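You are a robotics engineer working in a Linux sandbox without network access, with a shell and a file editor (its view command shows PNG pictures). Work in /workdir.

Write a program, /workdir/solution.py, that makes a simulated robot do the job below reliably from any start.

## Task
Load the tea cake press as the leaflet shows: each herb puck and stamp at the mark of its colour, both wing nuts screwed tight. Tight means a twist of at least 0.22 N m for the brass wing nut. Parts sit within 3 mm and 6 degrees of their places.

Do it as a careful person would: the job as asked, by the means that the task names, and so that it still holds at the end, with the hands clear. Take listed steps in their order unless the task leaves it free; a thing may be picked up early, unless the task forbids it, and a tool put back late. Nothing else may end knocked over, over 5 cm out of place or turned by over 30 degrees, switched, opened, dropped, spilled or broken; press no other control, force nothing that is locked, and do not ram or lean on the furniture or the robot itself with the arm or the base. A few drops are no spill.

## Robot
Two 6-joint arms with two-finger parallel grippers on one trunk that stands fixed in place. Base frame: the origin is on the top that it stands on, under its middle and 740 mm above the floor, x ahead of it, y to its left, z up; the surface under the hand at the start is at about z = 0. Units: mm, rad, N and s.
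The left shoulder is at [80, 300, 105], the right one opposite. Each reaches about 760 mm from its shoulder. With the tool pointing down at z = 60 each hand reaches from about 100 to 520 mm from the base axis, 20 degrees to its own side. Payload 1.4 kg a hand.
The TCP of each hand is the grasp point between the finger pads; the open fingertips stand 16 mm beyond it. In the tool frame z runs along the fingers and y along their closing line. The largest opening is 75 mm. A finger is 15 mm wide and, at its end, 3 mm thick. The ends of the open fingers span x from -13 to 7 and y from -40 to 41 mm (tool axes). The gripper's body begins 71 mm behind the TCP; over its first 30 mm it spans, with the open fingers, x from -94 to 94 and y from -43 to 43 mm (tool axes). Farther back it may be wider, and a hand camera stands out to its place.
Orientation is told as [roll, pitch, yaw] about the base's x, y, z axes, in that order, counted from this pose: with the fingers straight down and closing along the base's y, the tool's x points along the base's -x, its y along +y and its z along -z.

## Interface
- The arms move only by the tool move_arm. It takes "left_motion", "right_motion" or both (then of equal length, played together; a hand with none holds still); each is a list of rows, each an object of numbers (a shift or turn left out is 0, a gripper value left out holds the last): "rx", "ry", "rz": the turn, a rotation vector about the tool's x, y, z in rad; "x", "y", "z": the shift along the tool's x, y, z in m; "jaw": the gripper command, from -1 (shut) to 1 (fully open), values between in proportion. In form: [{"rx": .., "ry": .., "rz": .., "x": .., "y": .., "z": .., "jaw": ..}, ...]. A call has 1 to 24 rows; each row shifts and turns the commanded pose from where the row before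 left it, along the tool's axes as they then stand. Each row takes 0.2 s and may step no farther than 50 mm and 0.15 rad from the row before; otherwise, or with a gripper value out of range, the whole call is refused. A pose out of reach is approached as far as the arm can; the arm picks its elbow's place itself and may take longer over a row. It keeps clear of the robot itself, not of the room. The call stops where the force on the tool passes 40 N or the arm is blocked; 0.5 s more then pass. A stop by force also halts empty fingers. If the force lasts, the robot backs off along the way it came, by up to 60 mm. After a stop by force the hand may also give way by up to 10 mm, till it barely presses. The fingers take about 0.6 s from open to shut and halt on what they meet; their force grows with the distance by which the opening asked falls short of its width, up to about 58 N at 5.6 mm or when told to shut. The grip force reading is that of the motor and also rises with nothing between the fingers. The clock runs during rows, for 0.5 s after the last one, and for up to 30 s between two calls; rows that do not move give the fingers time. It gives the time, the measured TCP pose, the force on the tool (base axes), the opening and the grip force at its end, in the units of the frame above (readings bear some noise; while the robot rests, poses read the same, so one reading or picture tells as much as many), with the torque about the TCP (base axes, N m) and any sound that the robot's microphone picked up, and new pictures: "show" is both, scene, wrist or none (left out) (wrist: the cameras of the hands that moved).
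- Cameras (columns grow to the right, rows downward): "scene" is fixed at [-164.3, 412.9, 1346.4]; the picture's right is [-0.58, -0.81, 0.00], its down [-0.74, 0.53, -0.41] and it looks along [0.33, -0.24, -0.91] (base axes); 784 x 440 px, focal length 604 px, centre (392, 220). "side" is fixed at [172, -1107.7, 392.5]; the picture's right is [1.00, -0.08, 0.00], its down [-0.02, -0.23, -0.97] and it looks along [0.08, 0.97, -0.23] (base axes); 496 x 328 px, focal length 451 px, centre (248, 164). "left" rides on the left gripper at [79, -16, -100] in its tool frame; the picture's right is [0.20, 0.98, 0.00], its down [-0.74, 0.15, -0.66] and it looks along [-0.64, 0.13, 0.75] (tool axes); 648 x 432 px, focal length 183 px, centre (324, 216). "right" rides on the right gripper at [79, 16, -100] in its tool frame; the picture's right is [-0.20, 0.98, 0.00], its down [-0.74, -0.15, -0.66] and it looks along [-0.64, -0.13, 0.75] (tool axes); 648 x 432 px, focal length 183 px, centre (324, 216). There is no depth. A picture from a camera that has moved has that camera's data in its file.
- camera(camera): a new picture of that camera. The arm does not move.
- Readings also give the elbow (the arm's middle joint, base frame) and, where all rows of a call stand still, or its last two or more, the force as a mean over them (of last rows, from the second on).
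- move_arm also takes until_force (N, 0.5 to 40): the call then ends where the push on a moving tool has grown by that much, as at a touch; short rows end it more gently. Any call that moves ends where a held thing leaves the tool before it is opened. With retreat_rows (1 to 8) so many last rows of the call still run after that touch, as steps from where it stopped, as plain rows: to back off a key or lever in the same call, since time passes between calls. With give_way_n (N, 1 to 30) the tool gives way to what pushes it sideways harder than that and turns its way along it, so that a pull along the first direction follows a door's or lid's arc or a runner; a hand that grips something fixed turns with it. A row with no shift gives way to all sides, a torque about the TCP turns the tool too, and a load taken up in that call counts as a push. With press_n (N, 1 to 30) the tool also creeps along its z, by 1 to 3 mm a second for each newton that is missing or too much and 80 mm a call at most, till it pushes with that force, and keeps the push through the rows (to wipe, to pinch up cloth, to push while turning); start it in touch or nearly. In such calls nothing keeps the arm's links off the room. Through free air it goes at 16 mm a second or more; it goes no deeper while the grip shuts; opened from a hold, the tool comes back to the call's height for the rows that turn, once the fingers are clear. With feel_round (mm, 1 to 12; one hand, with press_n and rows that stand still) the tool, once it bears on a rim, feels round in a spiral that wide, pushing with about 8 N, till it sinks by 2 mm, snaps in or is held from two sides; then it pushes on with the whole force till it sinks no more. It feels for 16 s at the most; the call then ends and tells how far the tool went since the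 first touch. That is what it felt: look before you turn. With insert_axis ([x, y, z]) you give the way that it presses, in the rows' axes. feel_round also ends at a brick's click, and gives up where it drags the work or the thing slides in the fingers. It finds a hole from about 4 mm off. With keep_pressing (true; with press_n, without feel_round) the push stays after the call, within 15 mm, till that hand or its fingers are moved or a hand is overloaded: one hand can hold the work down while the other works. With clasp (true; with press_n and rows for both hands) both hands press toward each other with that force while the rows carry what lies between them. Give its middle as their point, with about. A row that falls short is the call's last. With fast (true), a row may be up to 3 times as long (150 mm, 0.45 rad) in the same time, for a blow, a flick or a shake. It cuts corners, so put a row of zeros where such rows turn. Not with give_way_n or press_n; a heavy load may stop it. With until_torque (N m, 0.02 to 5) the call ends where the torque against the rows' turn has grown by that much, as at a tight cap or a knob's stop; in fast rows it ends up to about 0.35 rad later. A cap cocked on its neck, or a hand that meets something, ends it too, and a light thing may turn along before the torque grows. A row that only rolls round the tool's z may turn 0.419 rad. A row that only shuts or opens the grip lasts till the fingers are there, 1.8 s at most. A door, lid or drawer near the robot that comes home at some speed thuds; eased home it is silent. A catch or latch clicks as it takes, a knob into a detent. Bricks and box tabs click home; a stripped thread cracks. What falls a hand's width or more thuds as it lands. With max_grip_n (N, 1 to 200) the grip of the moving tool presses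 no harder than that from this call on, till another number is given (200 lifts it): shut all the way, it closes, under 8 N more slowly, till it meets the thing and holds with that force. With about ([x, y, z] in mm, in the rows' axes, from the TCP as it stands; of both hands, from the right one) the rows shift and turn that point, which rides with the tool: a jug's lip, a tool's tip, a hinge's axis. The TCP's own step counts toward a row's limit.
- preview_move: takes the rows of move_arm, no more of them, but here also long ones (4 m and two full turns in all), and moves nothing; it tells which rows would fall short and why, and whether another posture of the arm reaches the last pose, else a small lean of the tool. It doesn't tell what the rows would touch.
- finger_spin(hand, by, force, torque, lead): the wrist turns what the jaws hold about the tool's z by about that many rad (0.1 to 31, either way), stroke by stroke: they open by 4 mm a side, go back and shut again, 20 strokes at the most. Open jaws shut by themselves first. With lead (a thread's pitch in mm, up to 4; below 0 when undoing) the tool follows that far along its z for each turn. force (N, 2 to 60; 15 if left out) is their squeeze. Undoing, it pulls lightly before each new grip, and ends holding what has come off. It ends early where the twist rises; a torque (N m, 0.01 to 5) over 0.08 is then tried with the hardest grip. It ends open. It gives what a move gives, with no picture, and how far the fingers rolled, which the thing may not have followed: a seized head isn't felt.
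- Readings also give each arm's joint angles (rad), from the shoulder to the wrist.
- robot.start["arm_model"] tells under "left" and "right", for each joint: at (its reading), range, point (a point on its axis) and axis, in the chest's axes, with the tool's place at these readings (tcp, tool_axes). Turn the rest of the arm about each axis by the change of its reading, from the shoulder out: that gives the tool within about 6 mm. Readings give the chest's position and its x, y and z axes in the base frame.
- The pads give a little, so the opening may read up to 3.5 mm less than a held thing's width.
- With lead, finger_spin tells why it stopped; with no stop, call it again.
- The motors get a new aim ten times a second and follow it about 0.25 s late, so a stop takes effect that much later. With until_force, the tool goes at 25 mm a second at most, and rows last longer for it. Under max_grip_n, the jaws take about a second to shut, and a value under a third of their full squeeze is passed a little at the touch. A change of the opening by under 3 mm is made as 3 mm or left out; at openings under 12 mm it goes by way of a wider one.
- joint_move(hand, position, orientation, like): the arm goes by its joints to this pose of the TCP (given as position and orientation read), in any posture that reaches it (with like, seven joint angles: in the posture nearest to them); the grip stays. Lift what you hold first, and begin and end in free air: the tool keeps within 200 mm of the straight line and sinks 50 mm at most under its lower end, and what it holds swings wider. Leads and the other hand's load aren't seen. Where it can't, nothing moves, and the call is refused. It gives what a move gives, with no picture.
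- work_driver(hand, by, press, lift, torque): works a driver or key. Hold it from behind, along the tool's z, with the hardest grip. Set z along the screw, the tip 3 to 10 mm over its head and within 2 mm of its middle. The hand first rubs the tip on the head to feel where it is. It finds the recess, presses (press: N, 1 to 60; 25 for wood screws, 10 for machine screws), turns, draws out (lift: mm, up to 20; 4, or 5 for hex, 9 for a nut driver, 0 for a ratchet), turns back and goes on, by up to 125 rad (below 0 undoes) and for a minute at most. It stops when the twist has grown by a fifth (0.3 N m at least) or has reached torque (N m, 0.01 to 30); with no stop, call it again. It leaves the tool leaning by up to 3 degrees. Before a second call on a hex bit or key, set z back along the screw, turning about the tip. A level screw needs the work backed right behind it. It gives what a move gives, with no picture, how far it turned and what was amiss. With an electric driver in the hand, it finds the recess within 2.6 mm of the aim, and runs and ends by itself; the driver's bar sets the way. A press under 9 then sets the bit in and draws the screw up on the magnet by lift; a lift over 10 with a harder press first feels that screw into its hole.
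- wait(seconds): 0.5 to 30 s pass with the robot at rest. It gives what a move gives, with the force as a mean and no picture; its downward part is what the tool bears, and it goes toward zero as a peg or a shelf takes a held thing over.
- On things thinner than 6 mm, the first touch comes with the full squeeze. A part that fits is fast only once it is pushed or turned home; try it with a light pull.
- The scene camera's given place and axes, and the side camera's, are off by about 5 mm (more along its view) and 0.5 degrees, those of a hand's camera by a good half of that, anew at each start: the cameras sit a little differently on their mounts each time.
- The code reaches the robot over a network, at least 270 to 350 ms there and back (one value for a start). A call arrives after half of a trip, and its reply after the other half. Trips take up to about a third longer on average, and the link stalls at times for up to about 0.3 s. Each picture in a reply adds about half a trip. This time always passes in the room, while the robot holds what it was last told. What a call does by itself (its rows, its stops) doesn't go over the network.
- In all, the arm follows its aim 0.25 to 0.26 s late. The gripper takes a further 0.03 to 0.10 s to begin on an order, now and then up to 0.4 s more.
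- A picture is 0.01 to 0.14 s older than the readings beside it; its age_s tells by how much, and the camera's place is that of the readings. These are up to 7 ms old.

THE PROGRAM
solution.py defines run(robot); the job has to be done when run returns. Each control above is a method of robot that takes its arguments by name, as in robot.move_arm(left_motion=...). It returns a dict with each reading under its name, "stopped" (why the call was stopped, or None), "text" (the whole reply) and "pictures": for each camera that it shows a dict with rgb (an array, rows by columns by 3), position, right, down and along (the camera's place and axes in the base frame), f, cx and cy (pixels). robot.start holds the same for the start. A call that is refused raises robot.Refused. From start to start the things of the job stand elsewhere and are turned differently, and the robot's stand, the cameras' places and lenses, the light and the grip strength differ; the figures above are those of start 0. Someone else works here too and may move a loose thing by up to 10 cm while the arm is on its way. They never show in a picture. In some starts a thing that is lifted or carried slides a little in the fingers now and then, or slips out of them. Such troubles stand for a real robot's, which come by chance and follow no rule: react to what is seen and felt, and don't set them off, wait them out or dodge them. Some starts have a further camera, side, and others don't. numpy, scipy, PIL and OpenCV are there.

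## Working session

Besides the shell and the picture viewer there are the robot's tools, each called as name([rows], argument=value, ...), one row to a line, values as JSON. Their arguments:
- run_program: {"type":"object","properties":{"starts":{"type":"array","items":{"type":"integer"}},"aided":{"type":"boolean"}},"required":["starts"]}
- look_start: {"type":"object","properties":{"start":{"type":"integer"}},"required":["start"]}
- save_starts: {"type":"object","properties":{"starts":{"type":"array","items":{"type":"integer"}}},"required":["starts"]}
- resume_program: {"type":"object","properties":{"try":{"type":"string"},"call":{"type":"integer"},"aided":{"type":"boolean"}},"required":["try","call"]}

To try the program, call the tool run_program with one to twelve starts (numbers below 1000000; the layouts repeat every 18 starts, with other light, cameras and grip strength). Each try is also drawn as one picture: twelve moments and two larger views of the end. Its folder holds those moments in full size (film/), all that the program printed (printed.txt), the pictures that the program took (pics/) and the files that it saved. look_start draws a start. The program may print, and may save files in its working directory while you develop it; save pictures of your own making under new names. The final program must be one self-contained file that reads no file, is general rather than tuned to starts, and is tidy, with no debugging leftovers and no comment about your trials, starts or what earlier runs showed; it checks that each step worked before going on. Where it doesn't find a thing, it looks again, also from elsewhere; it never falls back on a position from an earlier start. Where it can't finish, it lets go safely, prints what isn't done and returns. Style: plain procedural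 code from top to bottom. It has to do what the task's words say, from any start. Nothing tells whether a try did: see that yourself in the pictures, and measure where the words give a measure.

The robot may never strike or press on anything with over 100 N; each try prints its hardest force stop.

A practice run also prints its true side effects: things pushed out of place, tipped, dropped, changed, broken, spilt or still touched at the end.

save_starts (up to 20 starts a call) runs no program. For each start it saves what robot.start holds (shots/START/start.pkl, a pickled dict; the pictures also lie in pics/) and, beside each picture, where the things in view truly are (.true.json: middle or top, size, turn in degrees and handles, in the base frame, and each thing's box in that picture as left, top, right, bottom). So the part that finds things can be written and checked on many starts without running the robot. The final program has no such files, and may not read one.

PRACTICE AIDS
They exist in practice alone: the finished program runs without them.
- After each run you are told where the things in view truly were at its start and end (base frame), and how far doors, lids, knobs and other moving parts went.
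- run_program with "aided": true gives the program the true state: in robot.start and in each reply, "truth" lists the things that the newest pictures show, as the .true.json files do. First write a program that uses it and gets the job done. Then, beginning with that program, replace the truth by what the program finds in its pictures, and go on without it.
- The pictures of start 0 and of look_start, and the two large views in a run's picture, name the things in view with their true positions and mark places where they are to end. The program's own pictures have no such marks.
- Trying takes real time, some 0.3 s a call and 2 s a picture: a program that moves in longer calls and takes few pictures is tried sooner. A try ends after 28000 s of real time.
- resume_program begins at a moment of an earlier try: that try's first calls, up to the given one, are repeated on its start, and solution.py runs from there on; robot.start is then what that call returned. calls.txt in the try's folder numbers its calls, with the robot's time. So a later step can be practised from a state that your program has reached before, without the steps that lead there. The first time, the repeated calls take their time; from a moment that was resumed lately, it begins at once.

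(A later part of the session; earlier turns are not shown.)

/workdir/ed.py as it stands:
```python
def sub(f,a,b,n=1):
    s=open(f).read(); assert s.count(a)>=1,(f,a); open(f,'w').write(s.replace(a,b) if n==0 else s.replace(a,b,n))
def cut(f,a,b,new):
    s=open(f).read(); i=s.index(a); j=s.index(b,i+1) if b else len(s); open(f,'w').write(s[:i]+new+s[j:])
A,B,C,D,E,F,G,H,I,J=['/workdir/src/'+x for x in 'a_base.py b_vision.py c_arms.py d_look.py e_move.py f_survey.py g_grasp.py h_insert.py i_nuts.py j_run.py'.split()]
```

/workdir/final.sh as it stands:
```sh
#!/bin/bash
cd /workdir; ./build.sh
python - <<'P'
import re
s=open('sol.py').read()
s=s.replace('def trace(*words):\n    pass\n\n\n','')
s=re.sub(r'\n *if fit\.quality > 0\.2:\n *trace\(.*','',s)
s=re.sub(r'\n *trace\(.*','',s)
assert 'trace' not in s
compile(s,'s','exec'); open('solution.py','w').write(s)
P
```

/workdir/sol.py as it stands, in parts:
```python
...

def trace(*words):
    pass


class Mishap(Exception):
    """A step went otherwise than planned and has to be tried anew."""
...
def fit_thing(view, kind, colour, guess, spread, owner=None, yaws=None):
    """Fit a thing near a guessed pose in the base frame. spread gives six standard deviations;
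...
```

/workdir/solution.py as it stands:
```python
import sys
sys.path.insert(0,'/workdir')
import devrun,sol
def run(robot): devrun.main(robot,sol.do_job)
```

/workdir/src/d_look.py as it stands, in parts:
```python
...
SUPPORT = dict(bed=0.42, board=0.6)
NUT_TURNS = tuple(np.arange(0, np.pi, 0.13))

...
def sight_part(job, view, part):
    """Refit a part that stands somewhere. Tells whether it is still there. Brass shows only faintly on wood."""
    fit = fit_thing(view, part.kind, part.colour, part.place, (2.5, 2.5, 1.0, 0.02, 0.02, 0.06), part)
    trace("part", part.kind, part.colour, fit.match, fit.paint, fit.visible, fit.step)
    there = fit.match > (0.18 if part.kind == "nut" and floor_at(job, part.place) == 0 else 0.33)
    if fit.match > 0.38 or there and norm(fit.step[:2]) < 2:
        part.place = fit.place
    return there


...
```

```bash
cd /workdir && cat src/e_move.py src/f_survey.py src/g_grasp.py
```

```text
# ---------------------------------------------------------------- moving

HIGH, LOW = 170.0, 105.0
HAND_CAMERA = slab(45, 45, -165, -78, 65)
ROBOT = np.vstack([circle(radius, z, 24, x, y) for x, y, radius, top in ((0, 0, 65, 330), (60, 300, 55, 150), (60, -300, 55, 150))
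                   for z in range(0, top, 25)])


def obstacles(job, ignore=()):
    """Points on everything that stands in the work area."""
    held = [arm.part for arm in job.arms]
    return np.vstack([apply(thing.place, SHAPES[thing.kind].hull) for thing in job.parts + job.landmarks
                      if thing.place is not None and not any(thing is other for other in [*held, *ignore])] + [np.zeros((0, 3))])


def distance_to(solids, places, points):
    """For each pose of the solids, about how far they stay from the points."""
    nearest = np.full(len(places), 60.0)
    for i, place in enumerate(places):
        local = apply(inv(place), points[np.abs(points[:, :2] - place[:2, 3]).max(axis=1) < 170])
        for body in solids:
            nearest[i] = (local @ body.planes[:, :3].T + body.planes[:, 3]).max(axis=1).min(initial=nearest[i])
    return nearest


def clearance(tools, points, gap, travel=0):
    return distance_to(gripper_solids(round(gap), travel) + [HAND_CAMERA], tools, points)


def front_edge(job):
    """The leaflet stands behind the bed and the boards; this is the x up to which the table is free."""
    return max(apply(landmark.place, SHAPES[landmark.kind].hull)[:, 0].max()
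               for landmark in job.landmarks if landmark.place is not None)


def trespass(job, tools, gap):
    """How far the hand reaches below the floor under it, and past the plane in which the leaflet may lean."""
    corners = np.vstack([body.vertices for body in gripper_solids(round(gap)) + [HAND_CAMERA]])
    points = corners @ tools[:, :3, :3].transpose(0, 2, 1) + tools[:, None, :3, 3]
    floors = floor_under(job, points.reshape(-1, 3)).reshape(len(tools), -1)
    return (floors - points[..., 2]).max(axis=1), (points[..., 0] - 0.3 * points[..., 2]).max(axis=1) - front_edge(job) - 20


def leaned(job, arm, tools):
    """Joint readings for the poses, each leaned outward about the pads as little as it takes to be in reach."""
    tools = np.array(tools).reshape(-1, 4, 4)
    for _ in range(25):
        angles, room = angles_for(job, arm, tools)
        if room.min() > arm.margin:
            return angles
        for i in np.flatnonzero(room <= arm.margin):
            direction, pads = bearing(arm, tools[i]), pose(apply(tools[i], (0, 0, PAD)))
            lean = min(arm.margin + 0.007 - room[i], 0.04) * np.array([np.sin(direction), -np.cos(direction), 0])
            tools[i] = pads @ pose(rotation=lean) @ inv(pads) @ tools[i]
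    raise Mishap(f"the {arm.hand} arm cannot reach there")


def rows_through(arm, waypoints, stride, swing=0.14):
    """Rows that take the arm from where it is through joint readings."""
    path = [arm.angles]
    for end in waypoints:
        samples = forward(arm, np.linspace(path[-1], end, 7))[0]
        steps = np.array([to_step(inv(a) @ b) for a, b in zip(samples, samples[1:])])
        count = int(6 * max(norm(steps[:, :3], axis=1).max() / stride, norm(steps[:, 3:], axis=1).max() / swing)) + 1
        path += list(np.linspace(path[-1], end, count + 1)[1:])
    tools = [arm.read, *forward(arm, np.array(path[1:]))[0]]
    steps = [to_step(inv(a) @ b) / (1000, 1000, 1000, 1, 1, 1) for a, b in zip(tools, tools[1:])]
    return [dict(zip(("x", "y", "z", "rx", "ry", "rz"), step.tolist())) for step in steps]


def back_into_range(job, arm):
    """An arm follows no rows while a joint is pushed past the end of its range; lift the hand out of that by the joints."""
    arm.margin = min(arm.margin + 0.02, 0.055)
    if ((arm.angles < arm.limits[:, 0]) | (arm.angles > arm.limits[:, 1])).any():
        goal = forward(arm, leaned(job, arm, lifted(tool_of(job, arm), 20)))[0][0] @ FINGERS_DOWN
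        orientation = [np.arctan2(goal[2, 1], goal[2, 2]), -np.arcsin(goal[2, 0]), heading(goal)]
        note(job, job.robot.joint_move(hand=arm.hand, position=goal[:3, 3].tolist(), orientation=list(map(float, orientation))))


def lose(job, arm):
    part, arm.part = arm.part, None
    x, y = (tool_of(job, arm) @ arm.grip)[:2, 3]
    part.place, part.lost = upright(x, y, BOARD_TOP, heading(tool_of(job, arm))), True
    raise Mishap(f"the {part.kind} slipped out of the fingers")


def play(job, arm, rows, picture=False, **options):
    """Send rows to an arm. Tells why the arm stopped early, if it did."""
    rows = rows + [{}] * picture
    while rows:
        batch, rows = rows[:24], rows[24:]
        show = "wrist" if picture and not rows else "none"
        note(job, job.robot.move_arm(**{arm.hand + "_motion": batch}, show=show, **options))
        stopped = job.reply["stopped"] or ("out of reach" if "out of reach" in job.reply["text"] else None)
        if arm.part is not None and ("left the tool" in (stopped or "") or arm.gap < GRIP_WIDTH[arm.part.kind] - 7):
            lose(job, arm)
        if stopped == "out of reach":
            back_into_range(job, arm)
        if stopped:
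            return stopped
    return None


def jaw(gap):
    return dict(jaw=float(np.clip(2 * gap / FULL_GAP - 1, -1, 1)))


def line(a, b, spacing=30.0):
    """Poses along the straight way from a to b."""
    step = to_step(inv(a) @ b)
    count = int(max(norm(step[:3]) / spacing, norm(step[3:]) / 0.25)) + 1
    return np.array([a @ from_step(step * (i + 1) / count) for i in range(count)])


def move(job, arm, goal, picture=False, stride=40.0, **options):
    """Go straight to a true pose."""
    rows = rows_through(arm, leaned(job, arm, line(tool_of(job, arm), goal)), stride)
    return play(job, arm, rows, picture, **options)


def climb(arm, tool, height):
    """Poses from this one up to a height. Close to its foot, an arm gets up there only farther out."""
    offset, rise = tool[:2, 3] - arm.foot[:2, 3], max(height - tool[2, 3], 0)
    ups = np.linspace(0, rise, int(rise / 30) + 2)
    outs = (ups > 0) * np.maximum((60 + 70 * ramp(tool[2, 3] + ups, 90, HIGH)) / norm(offset) - 1, 0)
    return [pose((*out * offset, up)) @ tool for out, up in zip(outs, ups)]


def crossing(job, arm, start, end, height):
    """Joint readings that swing the hand from over one pose to over another."""
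    ends = leaned(job, arm, [climb(arm, tool, height)[-1] for tool in (start, end)])
    tools = tools_at(job, arm, np.linspace(*ends, int(np.abs(ends[1] - ends[0]).max() / 0.2) + 2))
    tools[:, 2, 3] = np.linspace(tools[0, 2, 3], tools[-1, 2, 3], len(tools))
    return leaned(job, arm, tools)


def travel(job, arm, goal, picture=False, gap=None):
    """Rise, swing over at the lowest height that clears everything, and come down to a true pose."""
    make_way(job, arm, goal)
    start, points = tool_of(job, arm), np.vstack([obstacles(job), ROBOT])
    for height in np.linspace(LOW, HIGH, 4) if job.bed.sighted else [HIGH]:
        over = crossing(job, arm, start, goal, height)
        tools = tools_at(job, arm, np.vstack([np.linspace(a, b, 4) for a, b in zip(over, over[1:])]))
        room = clearance(tools, points, max(arm.gap, gap or 0)).min()
        if arm.part is not None:
            room = min(room, distance_to(SHAPES[arm.part.kind].solids, tools @ arm.grip, points).min())
        if room > 16:
            break
    rise, fall = leaned(job, arm, climb(arm, start, height)[1:]), leaned(job, arm, climb(arm, goal, height)[-2::-1])
    rows = rows_through(arm, np.vstack([rise, over[1:], fall]), 32 if arm.part else 45)
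    if gap is not None:
        rows[len(rise) - 1].update(jaw(gap))
    stopped = play(job, arm, rows, picture)
    if stopped:
        raise Mishap(f"the {arm.hand} arm was stopped on its way ({stopped})")


def allowed(job, arm, tool):
    """Whether the robot lets the hand come down to a pose and a little aside of it; near its own body it may not."""
    if apart(tool, arm.foot) > 260 and norm(tool[:2, 3]) > 220:
        return True
    try:
        down = leaned(job, arm, climb(arm, tool, HIGH)[-2::-1] + [pose(shift) @ tool for shift in circle(3, 0, 4)])
        rows = rows_through(arm, np.vstack([crossing(job, arm, tool_of(job, arm), tool, HIGH)[::-2][::-1], down]), 1000, 3)
        return "robot's body" not in job.robot.preview_move(**{arm.hand + "_motion": rows})["text"]
    except (Mishap, job.robot.Refused):
        return False


def facing(arm, x, y, z, twist=0.0):
    """The pose with the fingers down at a point, turned away from the arm's foot."""
    return upright(x, y, z, bearing(arm, pose((x, y, z))) + twist) @ FINGERS_DOWN


def park(job, arm):
    goal = facing(arm, 190, 1.55 * arm.foot[1, 3], HIGH)
    if apart(tool_of(job, arm), goal) > 30:
        travel(job, arm, goal)


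def make_way(job, arm, goal):
    """Take the other hand aside if this one is going near it."""
    other = other_arm(job, arm)
    if np.sign(arm.foot[1, 3]) * (goal[1, 3] - tool_of(job, other)[1, 3]) < 280:
        park(job, other)


# ---------------------------------------------------------------- the survey

def nearest_arm(job, place):
    return min(job.arms, key=lambda arm: apart(arm.foot, place))


def look_from(job, arm, x, y, twist=0.0):
    """Look down on a point of the table from as high as the hand gets."""
    offset = np.array([x, y]) - arm.foot[:2, 3]
    spot = arm.foot[:2, 3] + offset * np.clip(norm(offset), 175, 340) / norm(offset)
    travel(job, arm, facing(arm, *spot, HIGH, twist), picture=True, gap=FULL_GAP)
    return observe(job, arm)


def find_landmarks(job):
    """Find the bed and the boards in the scene picture; move the arms if they are in the way."""
    discover_landmarks(job, make_view(job.reply["pictures"]["scene"]))
    for reach, swing in ((175, 0.0), (200, 1.1), (200, -0.5)):
        if all(landmark.place is not None for landmark in job.landmarks):
            return
        for arm in job.arms:
            x, y = arm.foot[:2, 3]
            discover_landmarks(job, look_from(job, arm, x + reach * np.cos(swing), y + reach * np.sin(swing) * np.sign(y)))
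        discover_landmarks(job, make_view(job.robot.camera(camera="scene")["pictures"]["scene"]))
    if job.bed.place is None:
        raise Stuck("the press bed was not found")


def survey(job):
    for arm in job.arms:
        learn_mount(job, arm, hand_view(job, arm))
    find_landmarks(job)
    for landmark in job.landmarks[::-1]:
        if landmark.place is not None:
            arm = nearest_arm(job, landmark.place)
            view = look_from(job, arm, *landmark.place[:2, 3])
            learn_mount(job, arm, view)
            discover(job, view)


def search(job, parts):
    """Look from one place after another till one of these parts is found."""
    spots = [(part.place[0, 3] + dx, part.place[1, 3] + dy) for part in parts if part.place is not None
             for dx, dy in ((-30, 0), (-60, 70), (-60, -70))]
    spots += [(board.place[0, 3] - 50, board.place[1, 3] + dy) for dy in (70, -70)
              for board in job.landmarks[1:] if board.place is not None]
    spots += [(x, y) for x in (170, 320) for y in range(-420, 600, 125)]
    for x, y in spots:
        if not all(part.lost for part in parts):
            return
        discover(job, look_from(job, nearest_arm(job, pose((x, y, 0))), x, y))
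    if all(part.lost for part in parts):
        raise Stuck(f"the {parts[0].kind} was not found")


# ---------------------------------------------------------------- picking up

TIP_HEIGHT = dict(ring=17.0, puck=8.5, stamp=20.0, beam=5.0, collar=3.5, nut=3.5)
SQUEEZE = dict(ring=35, puck=6, stamp=40, beam=58, collar=50, nut=58)
PITCHES = (0.0, -0.12, -0.24, -0.36, 0.12, 0.24, 0.36)
ALL_ROUND = np.radians(np.arange(0, 360, 10))


def grasp(kind, pitch):
    """The tool's pose in the frame of a part that it holds. The beam is held so that one hole shows in the picture."""
    pads = (-14 if kind == "beam" else 0, 0, TIP_HEIGHT[kind] + TIP - PAD)
    return pose(pads, (0, pitch, 0)) @ FINGERS_DOWN @ pose((0, 0, -PAD))


def turned(place, yaws, hold):
    return np.array([place @ upright(0, 0, 0, yaw) @ hold for yaw in yaws])


def place_turns(part):
    return (0.0, np.pi) if part.kind == "beam" else ALL_ROUND


def drawbacks(job, arm, tools, part, margin, rise):
    """What speaks against each pose of a hand that is open by a margin round a part
    and has to rise this far from there without leaning."""
    angles, room = angles_for(job, arm, tools)
    room = np.minimum(room, angles_for(job, arm, lifted(tools, rise))[1])
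    fine = (room > 0.04) & (apart(tools[0], other_arm(job, arm).foot) > 200)
    costs, gap = np.full(len(tools), np.inf), GRIP_WIDTH[part.kind] + margin
    if fine.any():
        space = clearance(tools[fine], obstacles(job, [part]), gap, margin)
        below, beyond = trespass(job, tools[fine], gap)
        costs[fine] = (2 * ramp(room[fine], 0.25, 0.04) ** 2 + 4 * ramp(space, 12, 0) ** 2 + 3 * np.maximum(1.5 - space, 0)
                       + 3 * np.maximum(below + 1, 0) + 0.1 * np.maximum(beyond, 0) + 0.3 * np.abs(angles[fine, 5]))
    return costs


def best_turn(job, arm, place, rise):
    """The handiest turn in which to put the held part at a pose."""
    yaws = place_turns(arm.part)
    tools = turned(place, yaws, inv(arm.grip))
    costs = drawbacks(job, arm, tools, arm.part, 7, rise)
    return next((yaws[i] for i in np.argsort(costs) if np.isfinite(costs[i]) and allowed(job, arm, tools[i])), yaws[costs.argmin()])


def pick_options(job, arm, part, place, goal, rise, rough=False):
    """The ways to pick a part up at a place that also suit the pose where it is to go, the cheapest first.
    A rough hold may be higher or, on a nut, askew: good enough to move the part to a better spot."""
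    askew = np.abs(wrap(2 * ALL_ROUND) / 2) * (part.kind in ("beam", "nut"))
    usable, options = askew < (1.0 if rough and part.kind == "nut" else 0.01), []
    for pitch in PITCHES:
        hold = grasp(part.kind, pitch)
        at_goal = drawbacks(job, arm, turned(goal, place_turns(part), hold), part, 7, rise).min()
        for margin, higher in product((18, 9), (0, 4.5, 9) if rough and part.kind != "puck" else [0]) if np.isfinite(at_goal) else ():
            tools = turned(lifted(levelled(place), higher), ALL_ROUND[usable], hold)
            costs = (drawbacks(job, arm, tools, part, margin, 25) + at_goal + 3 * abs(pitch) + 0.05 * (18 - margin)
                     + 0.5 * higher + 3 * askew[usable]
                     + sum(4 * (np.abs((tools - tool)[:, :3] / (0.3, 0.3, 0.3, 8)).max(axis=(1, 2)) < 1) for tool in part.tried))
            options += [SimpleNamespace(cost=cost, arm=arm, tool=tool, gap=GRIP_WIDTH[part.kind] + margin, way=(pitch, yaw))
                        for cost, tool, yaw in zip(costs, tools, ALL_ROUND[usable]) if cost < 40]
    return sorted(options, key=lambda option: option.cost)


def first_allowed(job, options):
    """The first of these ways to pick a part up that the robot allows."""
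    refused = set()
    for option in options:
        if (option.arm.hand, option.way) not in refused and allowed(job, option.arm, option.tool):
            return option
        refused.add((option.arm.hand, option.way))
    return SimpleNamespace(cost=np.inf)


def settle(job, arm, goal, tolerance):
    """Go to a pose, and go again while the readings say that friction left the hand short of it."""
    for _ in range(4):
        stopped = move(job, arm, goal, stride=15)
        if stopped or norm((inv(goal) @ tool_of(job, arm))[:3, 3]) < tolerance:
            return stopped
    return None


def take_hold(job, arm, part):
    """Enter a part as held: the pads have centred and squared it."""
    grip = inv(tool_of(job, arm)) @ part.place
    arm.part, arm.grip = part, pose((grip[0, 3], 0, grip[2, 3]), (0, np.arctan2(grip[0, 2], grip[2, 2]), 0))
    arm.first_grip = arm.grip


def sight_held(job, arm, view):
    """Refit the part in the hand, which may have slid since it was gripped."""
    part, tool = arm.part, tool_of(job, arm)
    fit = fit_thing(view, part.kind, part.colour, tool @ arm.first_grip, (1.0, 0.4, 0.8, 0.008, 0.015, 0.015), part)
    trace("held", part.kind, fit.match, fit.paint, fit.visible, fit.step)
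    if fit.match < 0.5 and fit.visible > 0.4:
        slid = fit_thing(view, part.kind, part.colour, tool @ arm.first_grip, (3.0, 0.4, 3.0, 0.008, 0.08, 0.015), part)
        trace("slid", part.kind, slid.match, slid.step)
        if slid.match > max(fit.match + 0.15, 0.35):
            fit, arm.first_grip = slid, inv(tool) @ slid.place
    if fit.match > 0.22 and fit.visible > 0.4:
        part.place, arm.grip = fit.place, inv(tool) @ fit.place


def pick(job, part, option):
    """Pick a part up, looking again on the way down."""
    arm, tool, planned = option.arm, option.tool, levelled(part.place)
    part.tried.append(tool)
    for look, go in enumerate([partial(travel, gap=option.gap)] + [move] * 4):
        go(job, arm, lifted(tool, max(planned[2, 3] + HEIGHT[part.kind] + TIP - tool[2, 3], 0) + (4 if look else 24)), picture=True)
        observe(job, arm)
        shift = apart(part.place, planned)
        if part.lost or shift > 12:
            raise Mishap(f"the {part.kind} is not where it was")
        change = levelled(part.place) @ inv(planned) if part.kind in ("beam", "nut") else pose(part.place[:3, 3] - planned[:3, 3])
        tool, planned = change @ tool, levelled(part.place)
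        if look and shift < 3.5:
            break
    settle(job, arm, tool, 1.2)
    if norm((inv(tool) @ tool_of(job, arm))[:3, 3]) > 4:
        raise Mishap(f"the hand did not get down round the {part.kind}")
    play(job, arm, [jaw(0)], max_grip_n=SQUEEZE[part.kind])
    trace("gripped", part.kind, arm.gap, to_step(inv(tool) @ tool_of(job, arm)))
    if abs(arm.gap - GRIP_WIDTH[part.kind] + 1) > 4:
        play(job, arm, [jaw(option.gap)])
        part.lost = True
        raise Mishap(f"the fingers missed the {part.kind}")
    part.rest, part.tried = levelled(part.place), []
    take_hold(job, arm, part)
    move(job, arm, lifted(tool_of(job, arm), 20), stride=12)


def let_go(job, arm, margin=7.0):
    part, arm.part = arm.part, None
    part.place = tool_of(job, arm) @ arm.grip
    play(job, arm, [jaw(GRIP_WIDTH[part.kind] + margin)])


def look_at_work(job, arm):
    """Take in the newest picture while a part is in the hand."""
    view = observe(job, arm)
    sight_held(job, arm, view)
    return view


def free_spots(job, part, arms):
    """Level, open places for a part that these arms all reach, the best first."""
    grid = np.array([(x, y, 0) for x in range(110, 420, 12) for y in range(-480, 600, 12)], float)
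    reaches = np.array([norm(grid - arm.foot[:3, 3], axis=1) for arm in arms])
    grid, reaches = grid[reaches.max(axis=0) < 430], reaches[:, reaches.max(axis=0) < 430]
    floors = np.array([floor_under(job, grid + offset) for offset in circle(RADIUS[part.kind] + 14, 0, 12)])
    points = np.vstack([obstacles(job, [part]), ROBOT])
    room = np.array([(norm(points[:, :2] - spot[:2], axis=1) - 50 * ramp(points[:, 2], 50, 110)).min() for spot in grid])
    scores = (np.minimum(room, 60) + 25 * (floors[0] == BOARD_TOP) - 0.03 * norm(grid - part.place[:3, 3], axis=1)
              - 0.3 * np.maximum(reaches.max(axis=0) - 340, 0) - 0.5 * np.maximum(200 - reaches.min(axis=0), 0)
              - 0.5 * np.maximum(grid[:, 0] + 70 - front_edge(job), 0))
    level = (np.ptp(floors, axis=0) == 0) & (floors[0] < BED_TOP) & (room > RADIUS[part.kind] + 12)
    return [upright(*grid[i, :2], floors[0, i]) for i in np.argsort(-scores) if level[i]]


def set_down(job, arm, spot):
    """Stand the held part on a free spot."""
    part = arm.part
    spot = spot @ upright(0, 0, 0, best_turn(job, arm, spot, 25))
    travel(job, arm, lifted(spot, 12) @ inv(arm.grip), picture=True)
    look_at_work(job, arm)
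    move(job, arm, lifted(spot, -2) @ inv(arm.grip), stride=6, until_force=12)
    let_go(job, arm, 12)
    part.place = upright(*part.place[:2, 3], spot[2, 3], heading(part.place))
    move(job, arm, lifted(tool_of(job, arm), 30), stride=20)


def fetch(job, part, goal, rise):
    """Get a part into a hand that reaches its goal; if it lies awkwardly, stand it on a better spot first."""
    giver, worker = nearest_arm(job, part.place), nearest_arm(job, goal)

    def best_pick(place):
        options = [option for arm in ([worker] if part.kind == "nut" else job.arms)
                   for option in pick_options(job, arm, part, place, goal, rise)]
        return first_allowed(job, sorted(options, key=lambda option: option.cost + 2 * (option.arm is not worker)))

    option = best_pick(part.place)
    trace("plans", option.cost)
    for spot in free_spots(job, part, [giver, worker])[:12:3] if option.cost > 7 and part.kind != "beam" else ():
        if best_pick(spot).cost < option.cost - 1:
            first = first_allowed(job, pick_options(job, giver, part, part.place, spot, 25, rough=True))
            trace("relay", spot[:3, 3], first.cost)
            if first.cost < option.cost - 1:
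                pick(job, part, first)
                set_down(job, giver, spot)
                option = best_pick(part.place)
            break
    if not np.isfinite(option.cost):
        raise Stuck(f"the {part.kind} lies where it cannot be gripped")
    pick(job, part, option)
    return option.arm
```

```bash
cd /workdir && cat src/h_insert.py src/i_nuts.py src/j_run.py; cat devrun.py
```

```text
# ---------------------------------------------------------------- putting a part in its place

FOOT = dict(ring=18.0, puck=24.0, stamp=40.0, beam=78.0, collar=92.0, nut=106.0)
MOUTH = dict(ring=24.0, puck=52.0, stamp=52.0, beam=POST_TOP, collar=POST_TOP, nut=POST_TOP)
RELEASE = dict(FOOT, puck=44.5, nut=114.5)
NUDGES = ((0, 0), (0, 0), (1.2, 0), (-1.2, 0), (0, 1.2), (0, -1.2))


def goal_of(job, kind, index):
    """Where a part belongs."""
    x = POSTS_X[index] if kind in ("collar", "nut") else 0.0 if kind == "beam" else SEATS_X[index]
    goal = job.bed.place @ pose((x, 0, FOOT[kind]))
    if kind in ("puck", "stamp"):
        goal[:2, 3] = job.seated["ring", index].place[:2, 3]
    return goal


def drop_off(job, kind, index):
    """Where a part is let go, and how far above that its way in begins."""
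    return lifted(goal_of(job, kind, index), RELEASE[kind] - FOOT[kind] + 6 * (kind == "puck")), MOUTH[kind] - RELEASE[kind] + 8


def read_marks(job, view):
    """Add what this view shows of the colours of the bed's three marks."""
    for seat in range(3):
        seen = apply(inv(view.camera) @ job.bed.place, mark_points(seat))
        seen = seen[in_sight(view, seen, job.bed)]
        if len(seen):
            job.marks[seat] += [colour_match(sample(view.rgb, project(view, seen)), colour).sum() for colour in COLOURS]


def mark_colour(job, seat):
    return COLOURS[max(permutations(range(3)), key=lambda order: job.marks[range(3), order].sum())[seat]]


def held_at(job, arm, index, yaw, height):
    """The tool's pose that holds its part over its place, with the part's foot at this height."""
    kind = arm.part.kind
    return lifted(goal_of(job, kind, index) @ upright(0, 0, 0, yaw), height - FOOT[kind]) @ inv(arm.grip)


def aside_of(arm, tool):
    """A pose beside this one from which the camera sees past the held beam to the bed and its posts."""
    x, y, _ = tool[:3, :3] @ (25, -35 * np.sign(arm.camera[1, 3]), 0)
    return pose((x, y, 2)) @ tool


def off_place(job, arm, index, yaw, bias):
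    """Look at the held part. Gives how far its farthest end is aside of its place, and the height of its foot."""
    view, kind = look_at_work(job, arm), arm.part.kind
    if kind in ("puck", "stamp") and shown(view, job.seated["ring", index]) > 0.3:
        sight_part(job, view, job.seated["ring", index])
    ends = np.array([(x, 0, 0) for x in (POSTS_X if kind == "beam" else [0])])
    misses = apply(arm.part.place, ends) - apply(goal_of(job, kind, index) @ upright(0, 0, 0, yaw), ends)
    trace("ERR", to_step(inv(goal_of(job, kind, index) @ upright(0, 0, 0, yaw)) @ arm.part.place))
    return norm((misses - bias)[:, :2], axis=1).max(), FOOT[kind] + misses[:, 2].mean()


def went_in(kind, heights, bias):
    """Whether the last of these heights of a part's foot means that it is in. A nut sinks only 3.5 mm
    onto its post, hardly more than a height is known; in doubt, it is in if it sinks no deeper wherever it is tried."""
    if heights[-1] - bias < RELEASE[kind] + min(0.45 * (MOUTH[kind] - RELEASE[kind]), 6):
        return True
    return kind == "nut" and len(heights) > 2 and np.ptp(heights) < 1.2 and heights[-1] < MOUTH[kind] - 0.2


def insert(job, arm, index):
    """Line the held part up over its place and slide it down till it is home. Where it comes to rest
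    on the mouth instead, its height shows by how much the camera misjudges it along its line of sight."""
    part, kind = arm.part, arm.part.kind
    yaw, heights, bias = best_turn(job, arm, *drop_off(job, kind, index)), [], np.zeros(3)
    over = held_at(job, arm, index, yaw, MOUTH[kind] + 14)
    travel(job, arm, aside_of(arm, over) if kind == "beam" else over, picture=True)
    off_place(job, arm, index, yaw, bias)
    for nudge in NUDGES:
        for _ in range(3):
            move(job, arm, pose(bias) @ held_at(job, arm, index, yaw, MOUTH[kind] + (6 if kind == "beam" else 4)), picture=True)
            if off_place(job, arm, index, yaw, bias)[0] < 0.8:
                break
        if job.bed.missed:
            raise Mishap("the press bed is not where it was")
        home = pose(bias + (*nudge, 0)) @ held_at(job, arm, index, yaw, RELEASE[kind] - 2)
        move(job, arm, home, picture=True, stride=8, until_force=20 if heights and kind != "puck" else 12)
        aside, height = off_place(job, arm, index, yaw, bias)
        trace("inserted", aside, height - RELEASE[kind], bias)
        heights.append(height)
        if aside < 4.5 and went_in(kind, heights, bias[2]):
            return
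        if abs(max(heights) - MOUTH[kind]) < 6:
            sight = (tool_of(job, arm) @ mount_of(job, arm) - part.place)[:3, 3]
            bias = sight / sight[2] * (0.6, 0.6, 1) * (max(heights) - MOUTH[kind])
    raise Mishap(f"the {kind} did not go in")


def sits_right(job, view, part, index):
    """Whether the view shows a part in its place; if it does, the part is entered as seated."""
    goal = goal_of(job, part.kind, index)
    if part.kind == "nut":
        goal[2, 3] = part.place[2, 3] if FOOT["collar"] < part.place[2, 3] < RELEASE["nut"] else RELEASE["nut"]
    if part.kind == "puck":
        top = apply(goal, field(13, 13, HEIGHT["puck"], 3))
        sight = view.camera[:3, 3] - top
        at_mouth = top + sight * ((MOUTH["puck"] - top[:, 2]) / sight[:, 2])[:, None]
        top = top[(norm(at_mouth[:, :2] - goal[:2, 3], axis=1) < 16) & (norm(top[:, :2] - goal[:2, 3], axis=1) < 15)]
        seen = apply(inv(view.camera), top)
        seen = seen[in_sight(view, seen, job.seated["ring", index])]
        match = colour_match(sample(view.rgb, project(view, seen)), part.colour).mean() if len(seen) > 3 else 0.0
        trace("sits", part.kind, match, len(seen))
        right = match > 0.35
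    else:
        yaws = NUT_TURNS if part.kind == "nut" else None
        fit = fit_thing(view, part.kind, part.colour, goal, (1, 1, 1.5, 0.015, 0.006, 0.1 if yaws else 0.004), part, yaws)
        trace("sits", part.kind, fit.match, fit.visible, fit.step)
        right = fit.match > 0.3 and norm(fit.step[:3]) < 3.5
        if part.kind == "ring":
            goal = goal @ pose((*fit.step[:2] * min(1.6 / norm(fit.step[:2]), 1), 0))
        if part.kind == "nut":
            goal = levelled(fit.place)
    if right:
        part.place, part.lost, part.seated, job.seated[part.kind, index] = goal, False, True, part
    return right


def seen_in_place(job, arm, part, index):
    """Look at a part's place from one side after another till it shows there."""
    return any(sits_right(job, look_from(job, arm, *goal_of(job, part.kind, index)[:2, 3], twist), part, index)
               for twist in (-0.8, 0.8))


def release(job, arm, index):
    """Let go, lift the hand and make sure that the part sits in its place."""
    part = arm.part
    let_go(job, arm)
    part.lost = True
    move(job, arm, lifted(tool_of(job, arm), max(MOUTH[part.kind] + 34 - tool_of(job, arm)[2, 3], 32)), picture=True)
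    if not (sits_right(job, observe(job, arm), part, index) or seen_in_place(job, arm, part, index)):
        raise Mishap(f"the {part.kind} does not sit in its place")


def load(job, kind, index):
    """Fetch a part and put it in its place, unless it has slipped into that place already."""
    colour = mark_colour(job, index) if kind in ("puck", "stamp") else None
    parts = [part for part in job.parts if (part.kind, part.colour) == (kind, colour) and not part.seated]
    goal = goal_of(job, kind, index)
    for part in parts:
        if part.lost and part.place is not None and apart(part.place, goal) < 30 \
                and seen_in_place(job, nearest_arm(job, goal), part, index):
            return
    search(job, parts)
    part = next(part for part in parts if not part.lost)
    arm = fetch(job, part, *drop_off(job, kind, index))
    insert(job, arm, index)
    if kind == "nut":
        start_nut(job, arm, index)
    else:
        release(job, arm, index)


# ---------------------------------------------------------------- the wing nuts

THREAD_PITCH = 1.5
NUT_HOLD = grasp("nut", -0.24)
NUT_GAP = 60.0
STROKE_END = -np.pi / 2
CAUGHT, SNUG = 113.0, 106.8
TIGHT = 0.45


def spun(job, arm, nut, angle, lead=0.0, swing=0.14):
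    """Rows that swing the hand about a nut's axis; a positive angle is clockwise from above."""
    axis, tool = upright(*nut.place[:3, 3]), tool_of(job, arm)
    angles = np.linspace(0, angle, int(abs(angle) / (0.93 * swing)) + 2)[1:]
    tools = [axis @ upright(0, 0, -lead * each / (2 * np.pi), -each) @ inv(axis) @ tool for each in angles]
    return rows_through(arm, leaned(job, arm, tools), 45, swing)


def twist_of(arm, tool):
    """How far the hand is turned, anticlockwise from above, from facing away from the arm's foot."""
    return wrap(heading(tool) + np.pi - bearing(arm, tool))


def room_to_turn(job, arm):
    return twist_of(arm, tool_of(job, arm)) - STROKE_END


def turn_nut(job, arm, nut, angle, swing=0.14, **options):
    """Turn the gripped nut. Tells whether the twist stopped it."""
    before = twist_of(arm, tool_of(job, arm))
    play(job, arm, spun(job, arm, nut, angle, THREAD_PITCH, swing), **options)
    turned = before - twist_of(arm, tool_of(job, arm))
    nut.place = nut.place @ upright(0, 0, -THREAD_PITCH * turned / (2 * np.pi), -turned)
    nut.turned += turned
    return bool(job.reply["stopped"])


def nut_hold(arm, nut):
    """The tool's pose for the one of the two grips on a nut's hub that allows the longer stroke."""
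    ahead = (heading(nut.place) - bearing(arm, nut.place) - STROKE_END - 0.3) % np.pi + STROKE_END + 0.3
    return upright(*nut.place[:3, 3], bearing(arm, nut.place) + ahead) @ NUT_HOLD


def unseat(job, nut):
    job.seated, nut.seated = {place: part for place, part in job.seated.items() if part is not nut}, False


def lose_nut(job, nut):
    unseat(job, nut)
    nut.lost = True
    raise Mishap("the nut is not on its post")


def sight_nut(job, arm, nut):
    """Find the height and the turn of a nut on its post in the newest picture.
    One that is well down its thread is there even if it shows badly."""
    view, fits = observe(job, arm), []
    for yaws in (None, NUT_TURNS):
        fits.append(fit_thing(view, "nut", None, nut.place, (1.5, 1.5, 1.2, 0.004, 0.004, 0.1), nut, yaws))
        trace("nut", fits[-1].match, fits[-1].step, (inv(job.bed.place) @ fits[-1].place)[:3, 3], nut.turned / np.pi)
        if fits[-1].match > 0.35:
            break
    fit = max(fits, key=lambda fit: fit.match + 0.05 * (fit is fits[0]))
    if fit.match > 0.17:
        nut.place = levelled(fit.place)
    elif nut.place[2, 3] > CAUGHT - 2:
        lose_nut(job, nut)


def swing_back(job, arm, nut):
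    """Let go of the nut and swing back round it to the next grip."""
    play(job, arm, [jaw(NUT_GAP)])
    for _ in range(3):
        angle = twist_of(arm, tool_of(job, arm)) - twist_of(arm, nut_hold(arm, nut))
        if not play(job, arm, spun(job, arm, nut, angle, swing=0.4), picture=True, fast=True):
            return sight_nut(job, arm, nut)
    raise Mishap("the hand could not swing back round the nut")


def reach_nut(job, arm, nut):
    """Bring the open fingers round a nut on its post."""
    travel(job, arm, lifted(nut_hold(arm, nut), 22), picture=True, gap=NUT_GAP)
    sight_nut(job, arm, nut)
    travel(job, arm, nut_hold(arm, nut), picture=True)
    sight_nut(job, arm, nut)


def grip_nut(job, arm, nut, force):
    """Shut the fingers on a nut's hub."""
    if abs(twist_of(arm, tool_of(job, arm)) - twist_of(arm, nut_hold(arm, nut))) > 1:
        swing_back(job, arm, nut)
    settle(job, arm, nut_hold(arm, nut), 1.5)
    play(job, arm, [jaw(0)], max_grip_n=force)
    if arm.gap < 12 and nut.place[2, 3] > CAUGHT - 2:
        lose_nut(job, nut)
    if abs(arm.gap - GRIP_WIDTH["nut"] + 1.5) > 3:
        raise Mishap("the fingers missed the hub of the nut")


def start_nut(job, arm, index):
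    """Press the held nut lightly on its post and turn it onto the thread."""
    nut = arm.part
    move(job, arm, lifted(tool_of(job, arm), -1.5))
    nut.place, nut.turned = tool_of(job, arm) @ arm.grip, 0.0
    turn_nut(job, arm, nut, max(room_to_turn(job, arm), 0.3), until_torque=0.25)
    arm.part, nut.seated, job.seated["nut", index] = None, True, nut
    nut.place = levelled(nut.place)
    swing_back(job, arm, nut)


def hand_at_nut(job, index):
    """Gives the nearest arm, with its open fingers round the nut on this post, and the nut."""
    if ("nut", index) not in job.seated:
        load(job, "nut", index)
    nut = job.seated["nut", index]
    arm = nearest_arm(job, nut.place)
    if norm(apply(tool_of(job, arm), (0, 0, PAD)) - apply(nut.place, (0, 0, 9))) > 8:
        reach_nut(job, arm, nut)
    return arm, nut


def take_off(job, arm, nut):
    """Lift a gripped nut that does not go down off its post, unless a light pull shows that its thread holds."""
    tool = tool_of(job, arm)
    take_hold(job, arm, nut)
    if not move(job, arm, lifted(tool, 12), stride=4, until_force=12):
        unseat(job, nut)
        raise Mishap("the nut has not caught its thread")
    arm.part = None
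    move(job, arm, tool)


def run_down(job, index):
    """Screw a nut down till it is just short of its collar: any farther, it would lever the beam up."""
    arm, nut = hand_at_nut(job, index)
    height = first_height = nut.place[2, 3]
    for stroke in range(24):
        if height < SNUG + 0.2:
            return
        grip_nut(job, arm, nut, 25)
        if stroke == 8 and height > max(first_height - 2.5, CAUGHT - 2):
            take_off(job, arm, nut)
        if height > CAUGHT:
            move(job, arm, lifted(tool_of(job, arm), -1.5))
        angle, before = min(room_to_turn(job, arm), 2 * np.pi * (height - SNUG) / THREAD_PITCH), nut.turned
        stiff = turn_nut(job, arm, nut, angle, 0.29, until_torque=0.15, fast=True)
        swing_back(job, arm, nut)
        height = 0.6 * (height - THREAD_PITCH * (nut.turned - before) / (2 * np.pi)) + 0.4 * nut.place[2, 3]
        if stiff and height < SNUG + 2:
            return
    raise Mishap("the nut does not go down its thread")


def tighten(job, index, torque):
    """Turn a nut till the wrist reads this twist. The reading includes the joint's friction."""
    arm, nut = hand_at_nut(job, index)
    for _ in range(10):
        grip_nut(job, arm, nut, 58)
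        twist = 0.0
        if turn_nut(job, arm, nut, room_to_turn(job, arm), 0.1, until_torque=0.21):
            while twist < torque and room_to_turn(job, arm) > -0.25:
                turn_nut(job, arm, nut, 0.06)
                twist = job.reply[arm.hand + "_moment"][2]
                trace("M", twist, nut.turned / np.pi)
        swing_back(job, arm, nut)
        if twist >= torque and nut.place[2, 3] < FOOT["nut"] + 3:
            return
    raise Mishap("the nut does not get tight")


# ---------------------------------------------------------------- the job

def clear_hands(job):
    """Stand aside what a hand holds, and open and lift the hands."""
    for arm in job.arms:
        if arm.part is not None:
            spots = [arm.part.rest] if arm.part.kind == "beam" else free_spots(job, arm.part, [arm])
            if not spots:
                raise Stuck(f"there is no room to set the {arm.part.kind} down")
            set_down(job, arm, spots[0])
        elif tool_of(job, arm)[2, 3] < HIGH - 10:
            if job.reply[arm.hand + "_grasp_force"] > 3:
                play(job, arm, [jaw(arm.gap + 12)])
            move(job, arm, climb(arm, tool_of(job, arm), min(tool_of(job, arm)[2, 3] + 60, HIGH))[-1])


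def recover(job):
    """Get ready to begin a step anew."""
    clear_hands(job)
    for landmark in job.landmarks:
        if landmark.missed and landmark.place is not None:
            look_from(job, nearest_arm(job, landmark.place), *landmark.place[:2, 3])
        if landmark.missed and landmark.place is not None:
            discover_landmarks(job, make_view(job.robot.camera(camera="scene")["pictures"]["scene"]))
            look_from(job, nearest_arm(job, landmark.place), *landmark.place[:2, 3])


def persist(job, step, *arguments):
    """Do a step, beginning anew after each mishap."""
    for arm in job.arms:
        arm.margin = REACH_MARGIN
    for attempt in range(7):
        try:
            if attempt:
                recover(job)
            return step(job, *arguments)
        except (Mishap, job.robot.Refused) as mishap:
            print(f"Mishap at {job.reply['clock']:.0f} s: {mishap}.")
            trace("MISHAP", mishap)
    raise Stuck("the same step went wrong seven times")


def list_steps():
    """The leaflet's steps: (what is done, the function, its arguments)."""
    steps = [("finding the parts", survey, ())]
    for kind, count in (("ring", 3), ("puck", 3), ("stamp", 3), ("beam", 1), ("collar", 2)):
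        steps += [(f"placing {kind} {index + 1}", load, (kind, index)) for index in range(count)]
    steps += [(f"screwing on nut {index + 1}", run_down, (index,)) for index in range(2)]
    steps += [(f"tightening nut {index + 1} to {torque} N m", tighten, (index, torque))
              for index, torque in ((1, 0.25), (0, TIGHT), (1, TIGHT), (0, TIGHT))]
    return steps


def do_job(job):
    steps = list_steps()
    try:
        while steps:
            trace("STEP", steps[0][0], job.reply["clock"])
            persist(job, steps[0][1], *steps[0][2])
            steps.pop(0)
        print("The press is loaded and both wing nuts are tight.")
    except Stuck as reason:
        print(f"Stopped: {reason}. Not done: {steps[0][0]} and the {len(steps) - 1} steps after it.")
    try:
        persist(job, clear_hands)
        for arm in job.arms:
            persist(job, park, arm)
    except Stuck as reason:
        print(f"The hands could not be taken aside: {reason}.")


def run(robot):
    do_job(make_job(robot))
import sys,os,pickle,time,traceback,copy,cv2,numpy as np
sys.path.insert(0,'/workdir')
import sol,dev
class Proxy:
    def __init__(s,robot,n0=0):
        s.r=robot; s.start=robot.start; s.Refused=robot.Refused; s.n=n0; s.log=[]; s.t=open('trace.txt','w'); s.pics=0; s.job=None; s.bed=None; s.t0=time.time(); s.keep(robot.start,'start',{})
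    def keep(s,r,name,k):
        r=dict(r); r['pictures']={c:dict(p,rgb=cv2.imencode('.png',p['rgb'])[1]) for c,p in r.get('pictures',{}).items()}; r['call']=(s.n,name,k); s.pics+=len(r['pictures'])
        if s.job is not None: r['job']=s.freeze()
        s.log.append(r)
    def freeze(s):
        j=copy.copy(s.job); j.robot=None; j.reply={k:v for k,v in j.reply.items() if k!='pictures'}; return pickle.dumps(j)
    def trace(s,*w): s.t.write('%d '%s.n+' '.join(map(dev.fmt,w))+'\n'); s.t.flush()
    def __getattr__(s,name):
        f=getattr(s.r,name)
        def call(**k):
            r=f(**k); s.n+=1; s.keep(r,name,k)
            h='left' if 'left_motion' in k else 'right' if 'right_motion' in k else k.get('hand')
            if h and h+'_position' in r:
                s.trace('>',name,h,len(k.get(h+'_motion',[])),{a:b for a,b in k.items() if a not in(h+'_motion','show','hand')} or '',np.array(r[h+'_position']),'F',np.array(r[h+'_wrist_force']),'Mz',r[h+'_moment'][2],'gap',r[h+'_finger_gap'],r[h+'_grasp_force'],r['stopped'] or '',*[l for l in r['text'].split('\n') if 'reach' in l or 'ound' in l or 'eard' in l])
            if r.get('truth') and s.job is not None and h and h+'_position' in r: s.truth(r,h)
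            return r
        return call
    def truth(s,r,h):
        T=[dev.tt(t)+(t,) for t in r['truth']]
        for t in T:
            if t[0]=='bed': s.bed=t[2]
        p=sol.pose(r[h+'_position'])
        for k,c,pl,t in T:
            if k in sol.HEIGHT and sol.apart(pl,p)<28 and abs(t['centre'][2]-p[2,3])<50 and getattr(s,'bed',None) is not None:
                q=(np.linalg.inv(s.bed)@pl)[:3,3]
                if abs(q[0])<130 and abs(q[1])<50: s.trace('TRUTH',k,q,'tilt',t['tilt'],'yaw',t['yaw'])
def main(robot,body):
    res=open('/workdir/resume.txt').read().split() if robot.start['clock']>0 else None
    p=Proxy(robot,int(res[1]) if res else 0); sol.trace=p.trace
    if res:
        L=pickle.load(open(f'/workdir/runs/{res[0]}/log.pkl','rb'))
        job=pickle.loads([r for r in L if r['call'][0]==p.n+1][0]['job']); job.robot=p; job.reply=robot.start; del L
    else: job=sol.make_job(p)
    p.job=job
    try: body(job)
    except Exception: traceback.print_exc(limit=-3,file=sys.stdout)
    finally:
        p.log.append(dict(call=(p.n+1,'end',{}),job=p.freeze(),pictures={}))
        pickle.dump(p.log,open('log.pkl','wb')); print('calls',p.n,'pics',p.pics,'real %.0f s'%(time.time()-p.t0),'cpu %.0f'%time.process_time(),'clock',job.reply.get('clock'))
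```

```bash
cd /workdir && python - <<'P'
from ed import *
sub(D,'NUT_TURNS = tuple(np.arange(0, np.pi, 0.13))','NUT_TURNS = tuple(np.arange(-12, 12) * np.pi / 24)')
sub(D,'''    fit = fit_thing(view, part.kind, part.colour, part.place, (2.5, 2.5, 1.0, 0.02, 0.02, 0.06), part)
''','''    refit = partial(fit_thing, view, part.kind, part.colour, part.place, (2.5, 2.5, 1.0, 0.02, 0.02, 0.06), part)
    fit = refit()
    if part.kind == "nut" and fit.match < 0.6:
        spun = refit(NUT_TURNS)
        fit = spun if spun.match > fit.match + 0.08 else fit
''')
sub(G,'''        slid = fit_thing(view, part.kind, part.colour, tool @ arm.first_grip, (3.0, 0.4, 3.0, 0.008, 0.08, 0.015), part)
''','''        spread = (3.0, 0.4, 3.0, 0.008, 0.08, 0.2 if part.kind == "nut" else 0.015)
        slid = fit_thing(view, part.kind, part.colour, tool @ arm.first_grip, spread, part)
''')
P
grep -n "spun" src/*.py | head; sed -i 's/        spun = refit(NUT_TURNS)/        other = refit(NUT_TURNS)/; s/fit = spun if spun.match > fit.match + 0.08 else fit/fit = other if other.match > fit.match + 0.08 else fit/' src/d_look.py; ./final.sh; wc solution.py
```

```text
src/d_look.py:104:        spun = refit(NUT_TURNS)
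src/d_look.py:105:        fit = spun if spun.match > fit.match + 0.08 else fit
src/i_nuts.py:13:def spun(job, arm, nut, angle, lead=0.0, swing=0.14):
src/i_nuts.py:33:    play(job, arm, spun(job, arm, nut, angle, THREAD_PITCH, swing), **options)
src/i_nuts.py:77:        if not play(job, arm, spun(job, arm, nut, angle, swing=0.4), picture=True, fast=True):
  4   8 105 solution.py
Traceback (most recent call last):
  File "<stdin>", line 6, in <module>
AssertionError
```

run_program(starts=[101,114])

```text
start 101: the program ran to its end; ended at 957 s after 726 calls; force stops 0; side effects: none; picture: runs/027_start101/film.png
truly, at the start (base frame, mm): press bed middle [171.0, 103.0, 59.0], turned 179.0 degrees; mould ring middle [208.0, 464.0, 25.0], turned -101.0 degrees; hawthorn puck middle [247.0, 287.0, 16.0], turned -101.0 degrees; red stamp middle [286.0, -140.0, 27.0], turned -98.0 degrees; mould ring middle [202.0, 400.0, 25.0], turned 154.0 degrees; chrysanthemum puck middle [278.0, 450.0, 16.0], turned -101.0 degrees; yellow stamp middle [304.0, -202.0, 27.0], turned 108.0 degrees; mould ring middle [177.0, 300.0, 25.0], turned -101.0 degrees; mint puck middle [262.0, 369.0, 16.0], turned -101.0 degrees; green stamp middle [306.0, -44.0, 27.0], turned -18.0 degrees; press beam middle [323.0, 357.0, 15.0], turned -101.0 degrees; black collar middle [156.0, -145.0, 15.0], turned -50.0 degrees; black collar middle [245.0, -234.0, 15.0], turned -67.0 degrees; brass wing nut middle [202.0, -83.0, 20.0], turned -139.0 degrees; brass wing nut middle [144.0, -269.0, 14.0], turned 36.0 degrees; press leaflet middle [503.0, -133.0, 133.0], turned -91.0 degrees
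truly, at the end (base frame, mm): press bed middle [171.0, 103.0, 59.0], turned 179.0 degrees; mould ring middle [118.0, 104.0, 35.0], turned -163.0 degrees; hawthorn puck middle [227.0, 102.0, 32.0], turned -100.0 degrees; red stamp middle [226.0, 103.0, 59.0], turned -35.0 degrees; mould ring middle [226.0, 102.0, 35.0], turned -36.0 degrees; chrysanthemum puck middle [170.0, 103.0, 32.0], turned 153.0 degrees; yellow stamp middle [171.0, 103.0, 59.0], turned -95.0 degrees; mould ring middle [171.0, 104.0, 35.0], turned 99.0 degrees; mint puck middle [118.0, 104.0, 32.0], turned 176.0 degrees; green stamp middle [118.0, 103.0, 59.0], turned 42.0 degrees; press beam middle [171.0, 104.0, 85.0], turned 179.0 degrees; black collar middle [274.0, 101.0, 99.0], turned 38.0 degrees; black collar middle [69.0, 106.0, 99.0], turned -120.0 degrees; brass wing nut middle [273.0, 101.0, 118.0], turned -69.0 degrees; brass wing nut middle [10.0, 236.0, 12.0], turned 74.0 degrees; mould board middle [251.0, 371.0, 6.0], turned -101.0 degrees
Mishap at 49 s: the ring slipped out of the fingers.
Mishap at 674 s: the right arm cannot reach there.
Mishap at 731 s: the nut slipped out of the fingers.
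Mishap at 790 s: the nut is not on its post.
Mishap at 846 s: the left arm was stopped on its way (out of reach).
Mishap at 847 s: the left arm cannot reach there.
Mishap at 915 s: the left arm was stopped on its way (out of reach).
Mishap at 951 s: the left arm was stopped on its way (out of reach).
Stopped: the same step went wrong seven times. Not done: screwing on nut 2 and the 4 steps after it.
calls 726 pics 132 real 861 s cpu 72 clock 957.3

start 114: the program ran to its end; ended at 923 s after 405 calls; force stops 0; side effects: none; picture: runs/027_start114/film.png
truly, at the start (base frame, mm): press bed middle [271.0, 82.0, 59.0], turned -161.0 degrees; mould ring middle [181.0, 495.0, 25.0], turned -90.0 degrees; hawthorn puck middle [252.0, 329.0, 16.0], turned -90.0 degrees; red stamp middle [283.0, -155.0, 27.0], turned -87.0 degrees; mould ring middle [176.0, 431.0, 25.0], turned -113.0 degrees; chrysanthemum puck middle [252.0, 495.0, 16.0], turned -90.0 degrees; yellow stamp middle [305.0, -209.0, 27.0], turned 86.0 degrees; mould ring middle [181.0, 329.0, 25.0], turned -90.0 degrees; mint puck middle [252.0, 412.0, 16.0], turned -90.0 degrees; green stamp middle [262.0, -84.0, 27.0], turned 23.0 degrees; press beam middle [314.0, 412.0, 15.0], turned -90.0 degrees; black collar middle [191.0, -132.0, 15.0], turned -87.0 degrees; black collar middle [250.0, -274.0, 15.0], turned -18.0 degrees; brass wing nut middle [188.0, -69.0, 20.0], turned -177.0 degrees; brass wing nut middle [198.0, -249.0, 20.0], turned -177.0 degrees; mould board middle [241.0, 412.0, 6.0], turned -90.0 degrees
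truly, at the end (base frame, mm): press bed middle [271.0, 82.0, 59.0], turned -161.0 degrees; mould ring middle [220.0, 65.0, 35.0], turned -140.0 degrees; hawthorn puck middle [322.0, 100.0, 32.0], turned -80.0 degrees; red stamp middle [321.0, 100.0, 59.0], turned -7.0 degrees; mould ring middle [271.0, 82.0, 35.0], turned 93.0 degrees; chrysanthemum puck middle [271.0, 82.0, 32.0], turned 169.0 degrees; yellow stamp middle [271.0, 82.0, 59.0], turned -126.0 degrees; mould ring middle [322.0, 100.0, 35.0], turned 139.0 degrees; green stamp middle [220.0, 65.0, 59.0], turned 147.0 degrees; press beam middle [271.0, 83.0, 86.0], turned -161.0 degrees; black collar middle [368.0, 115.0, 98.0], turned -9.0 degrees; black collar middle [173.0, 50.0, 102.0], turned -147.0 degrees; brass wing nut middle [174.0, 50.0, 121.0], turned -104.0 degrees; brass wing nut middle [368.0, 114.0, 117.0], turned 53.0 degrees; mould board middle [241.0, 412.0, 6.0], turned -90.0 degrees; stamp board middle [232.0, -154.0, 6.0], turned -87.0 degrees
Mishap at 63 s: the ring is not where it was.
Mishap at 68 s: the ring is not where it was.
Mishap at 386 s: the fingers missed the collar.
Mishap at 406 s: the fingers missed the collar.
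Mishap at 425 s: the fingers missed the collar.
The press is loaded and both wing nuts are tight.
calls 405 pics 147 real 943 s cpu 61 clock 923.0
```

```bash
cd /workdir && python - <<'P'
import re
s=open('sol.py').read()
s=s.replace('def trace(*words):\n    pass\n\n\n','')
s=re.sub(r'\n *if fit\.quality > 0\.2:\n *trace\(.*','',s)
s=re.sub(r'\n *trace\(.*','',s)
print([l for l in s.split('\n') if 'trace' in l])
P
grep -n "STEP\|MISHAP" runs/027_start114/trace.txt | head -60
```

```text
['    angle = np.arctan2(norm(axis), (np.trace(r) - 1) / 2)']
1:0 STEP finding the parts 0.00
43:4 STEP placing ring 1 23.00
79:19 STEP placing ring 2 52.70
92:22 MISHAP the ring is not where it was
104:25 MISHAP the ring is not where it was
155:40 STEP placing ring 3 98.70
199:54 STEP placing puck 1 130.60
235:65 STEP placing puck 2 153.70
278:77 STEP placing puck 3 182.40
318:88 STEP placing stamp 1 207.40
362:99 STEP placing stamp 2 231.10
405:116 STEP placing stamp 3 268.30
459:131 STEP placing beam 1 311.50
498:144 STEP placing collar 1 340.20
534:157 STEP placing collar 2 369.00
549:165 MISHAP the fingers missed the collar
569:174 MISHAP the fingers missed the collar
590:184 MISHAP the fingers missed the collar
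640:202 STEP screwing on nut 1 467.50
808:299 STEP screwing on nut 2 707.00
925:351 STEP tightening nut 2 to 0.25 N m 832.30
948:363 STEP tightening nut 1 to 0.45 N m 849.80
974:376 STEP tightening nut 2 to 0.45 N m 871.90
1011:393 STEP tightening nut 1 to 0.45 N m 897.60
```

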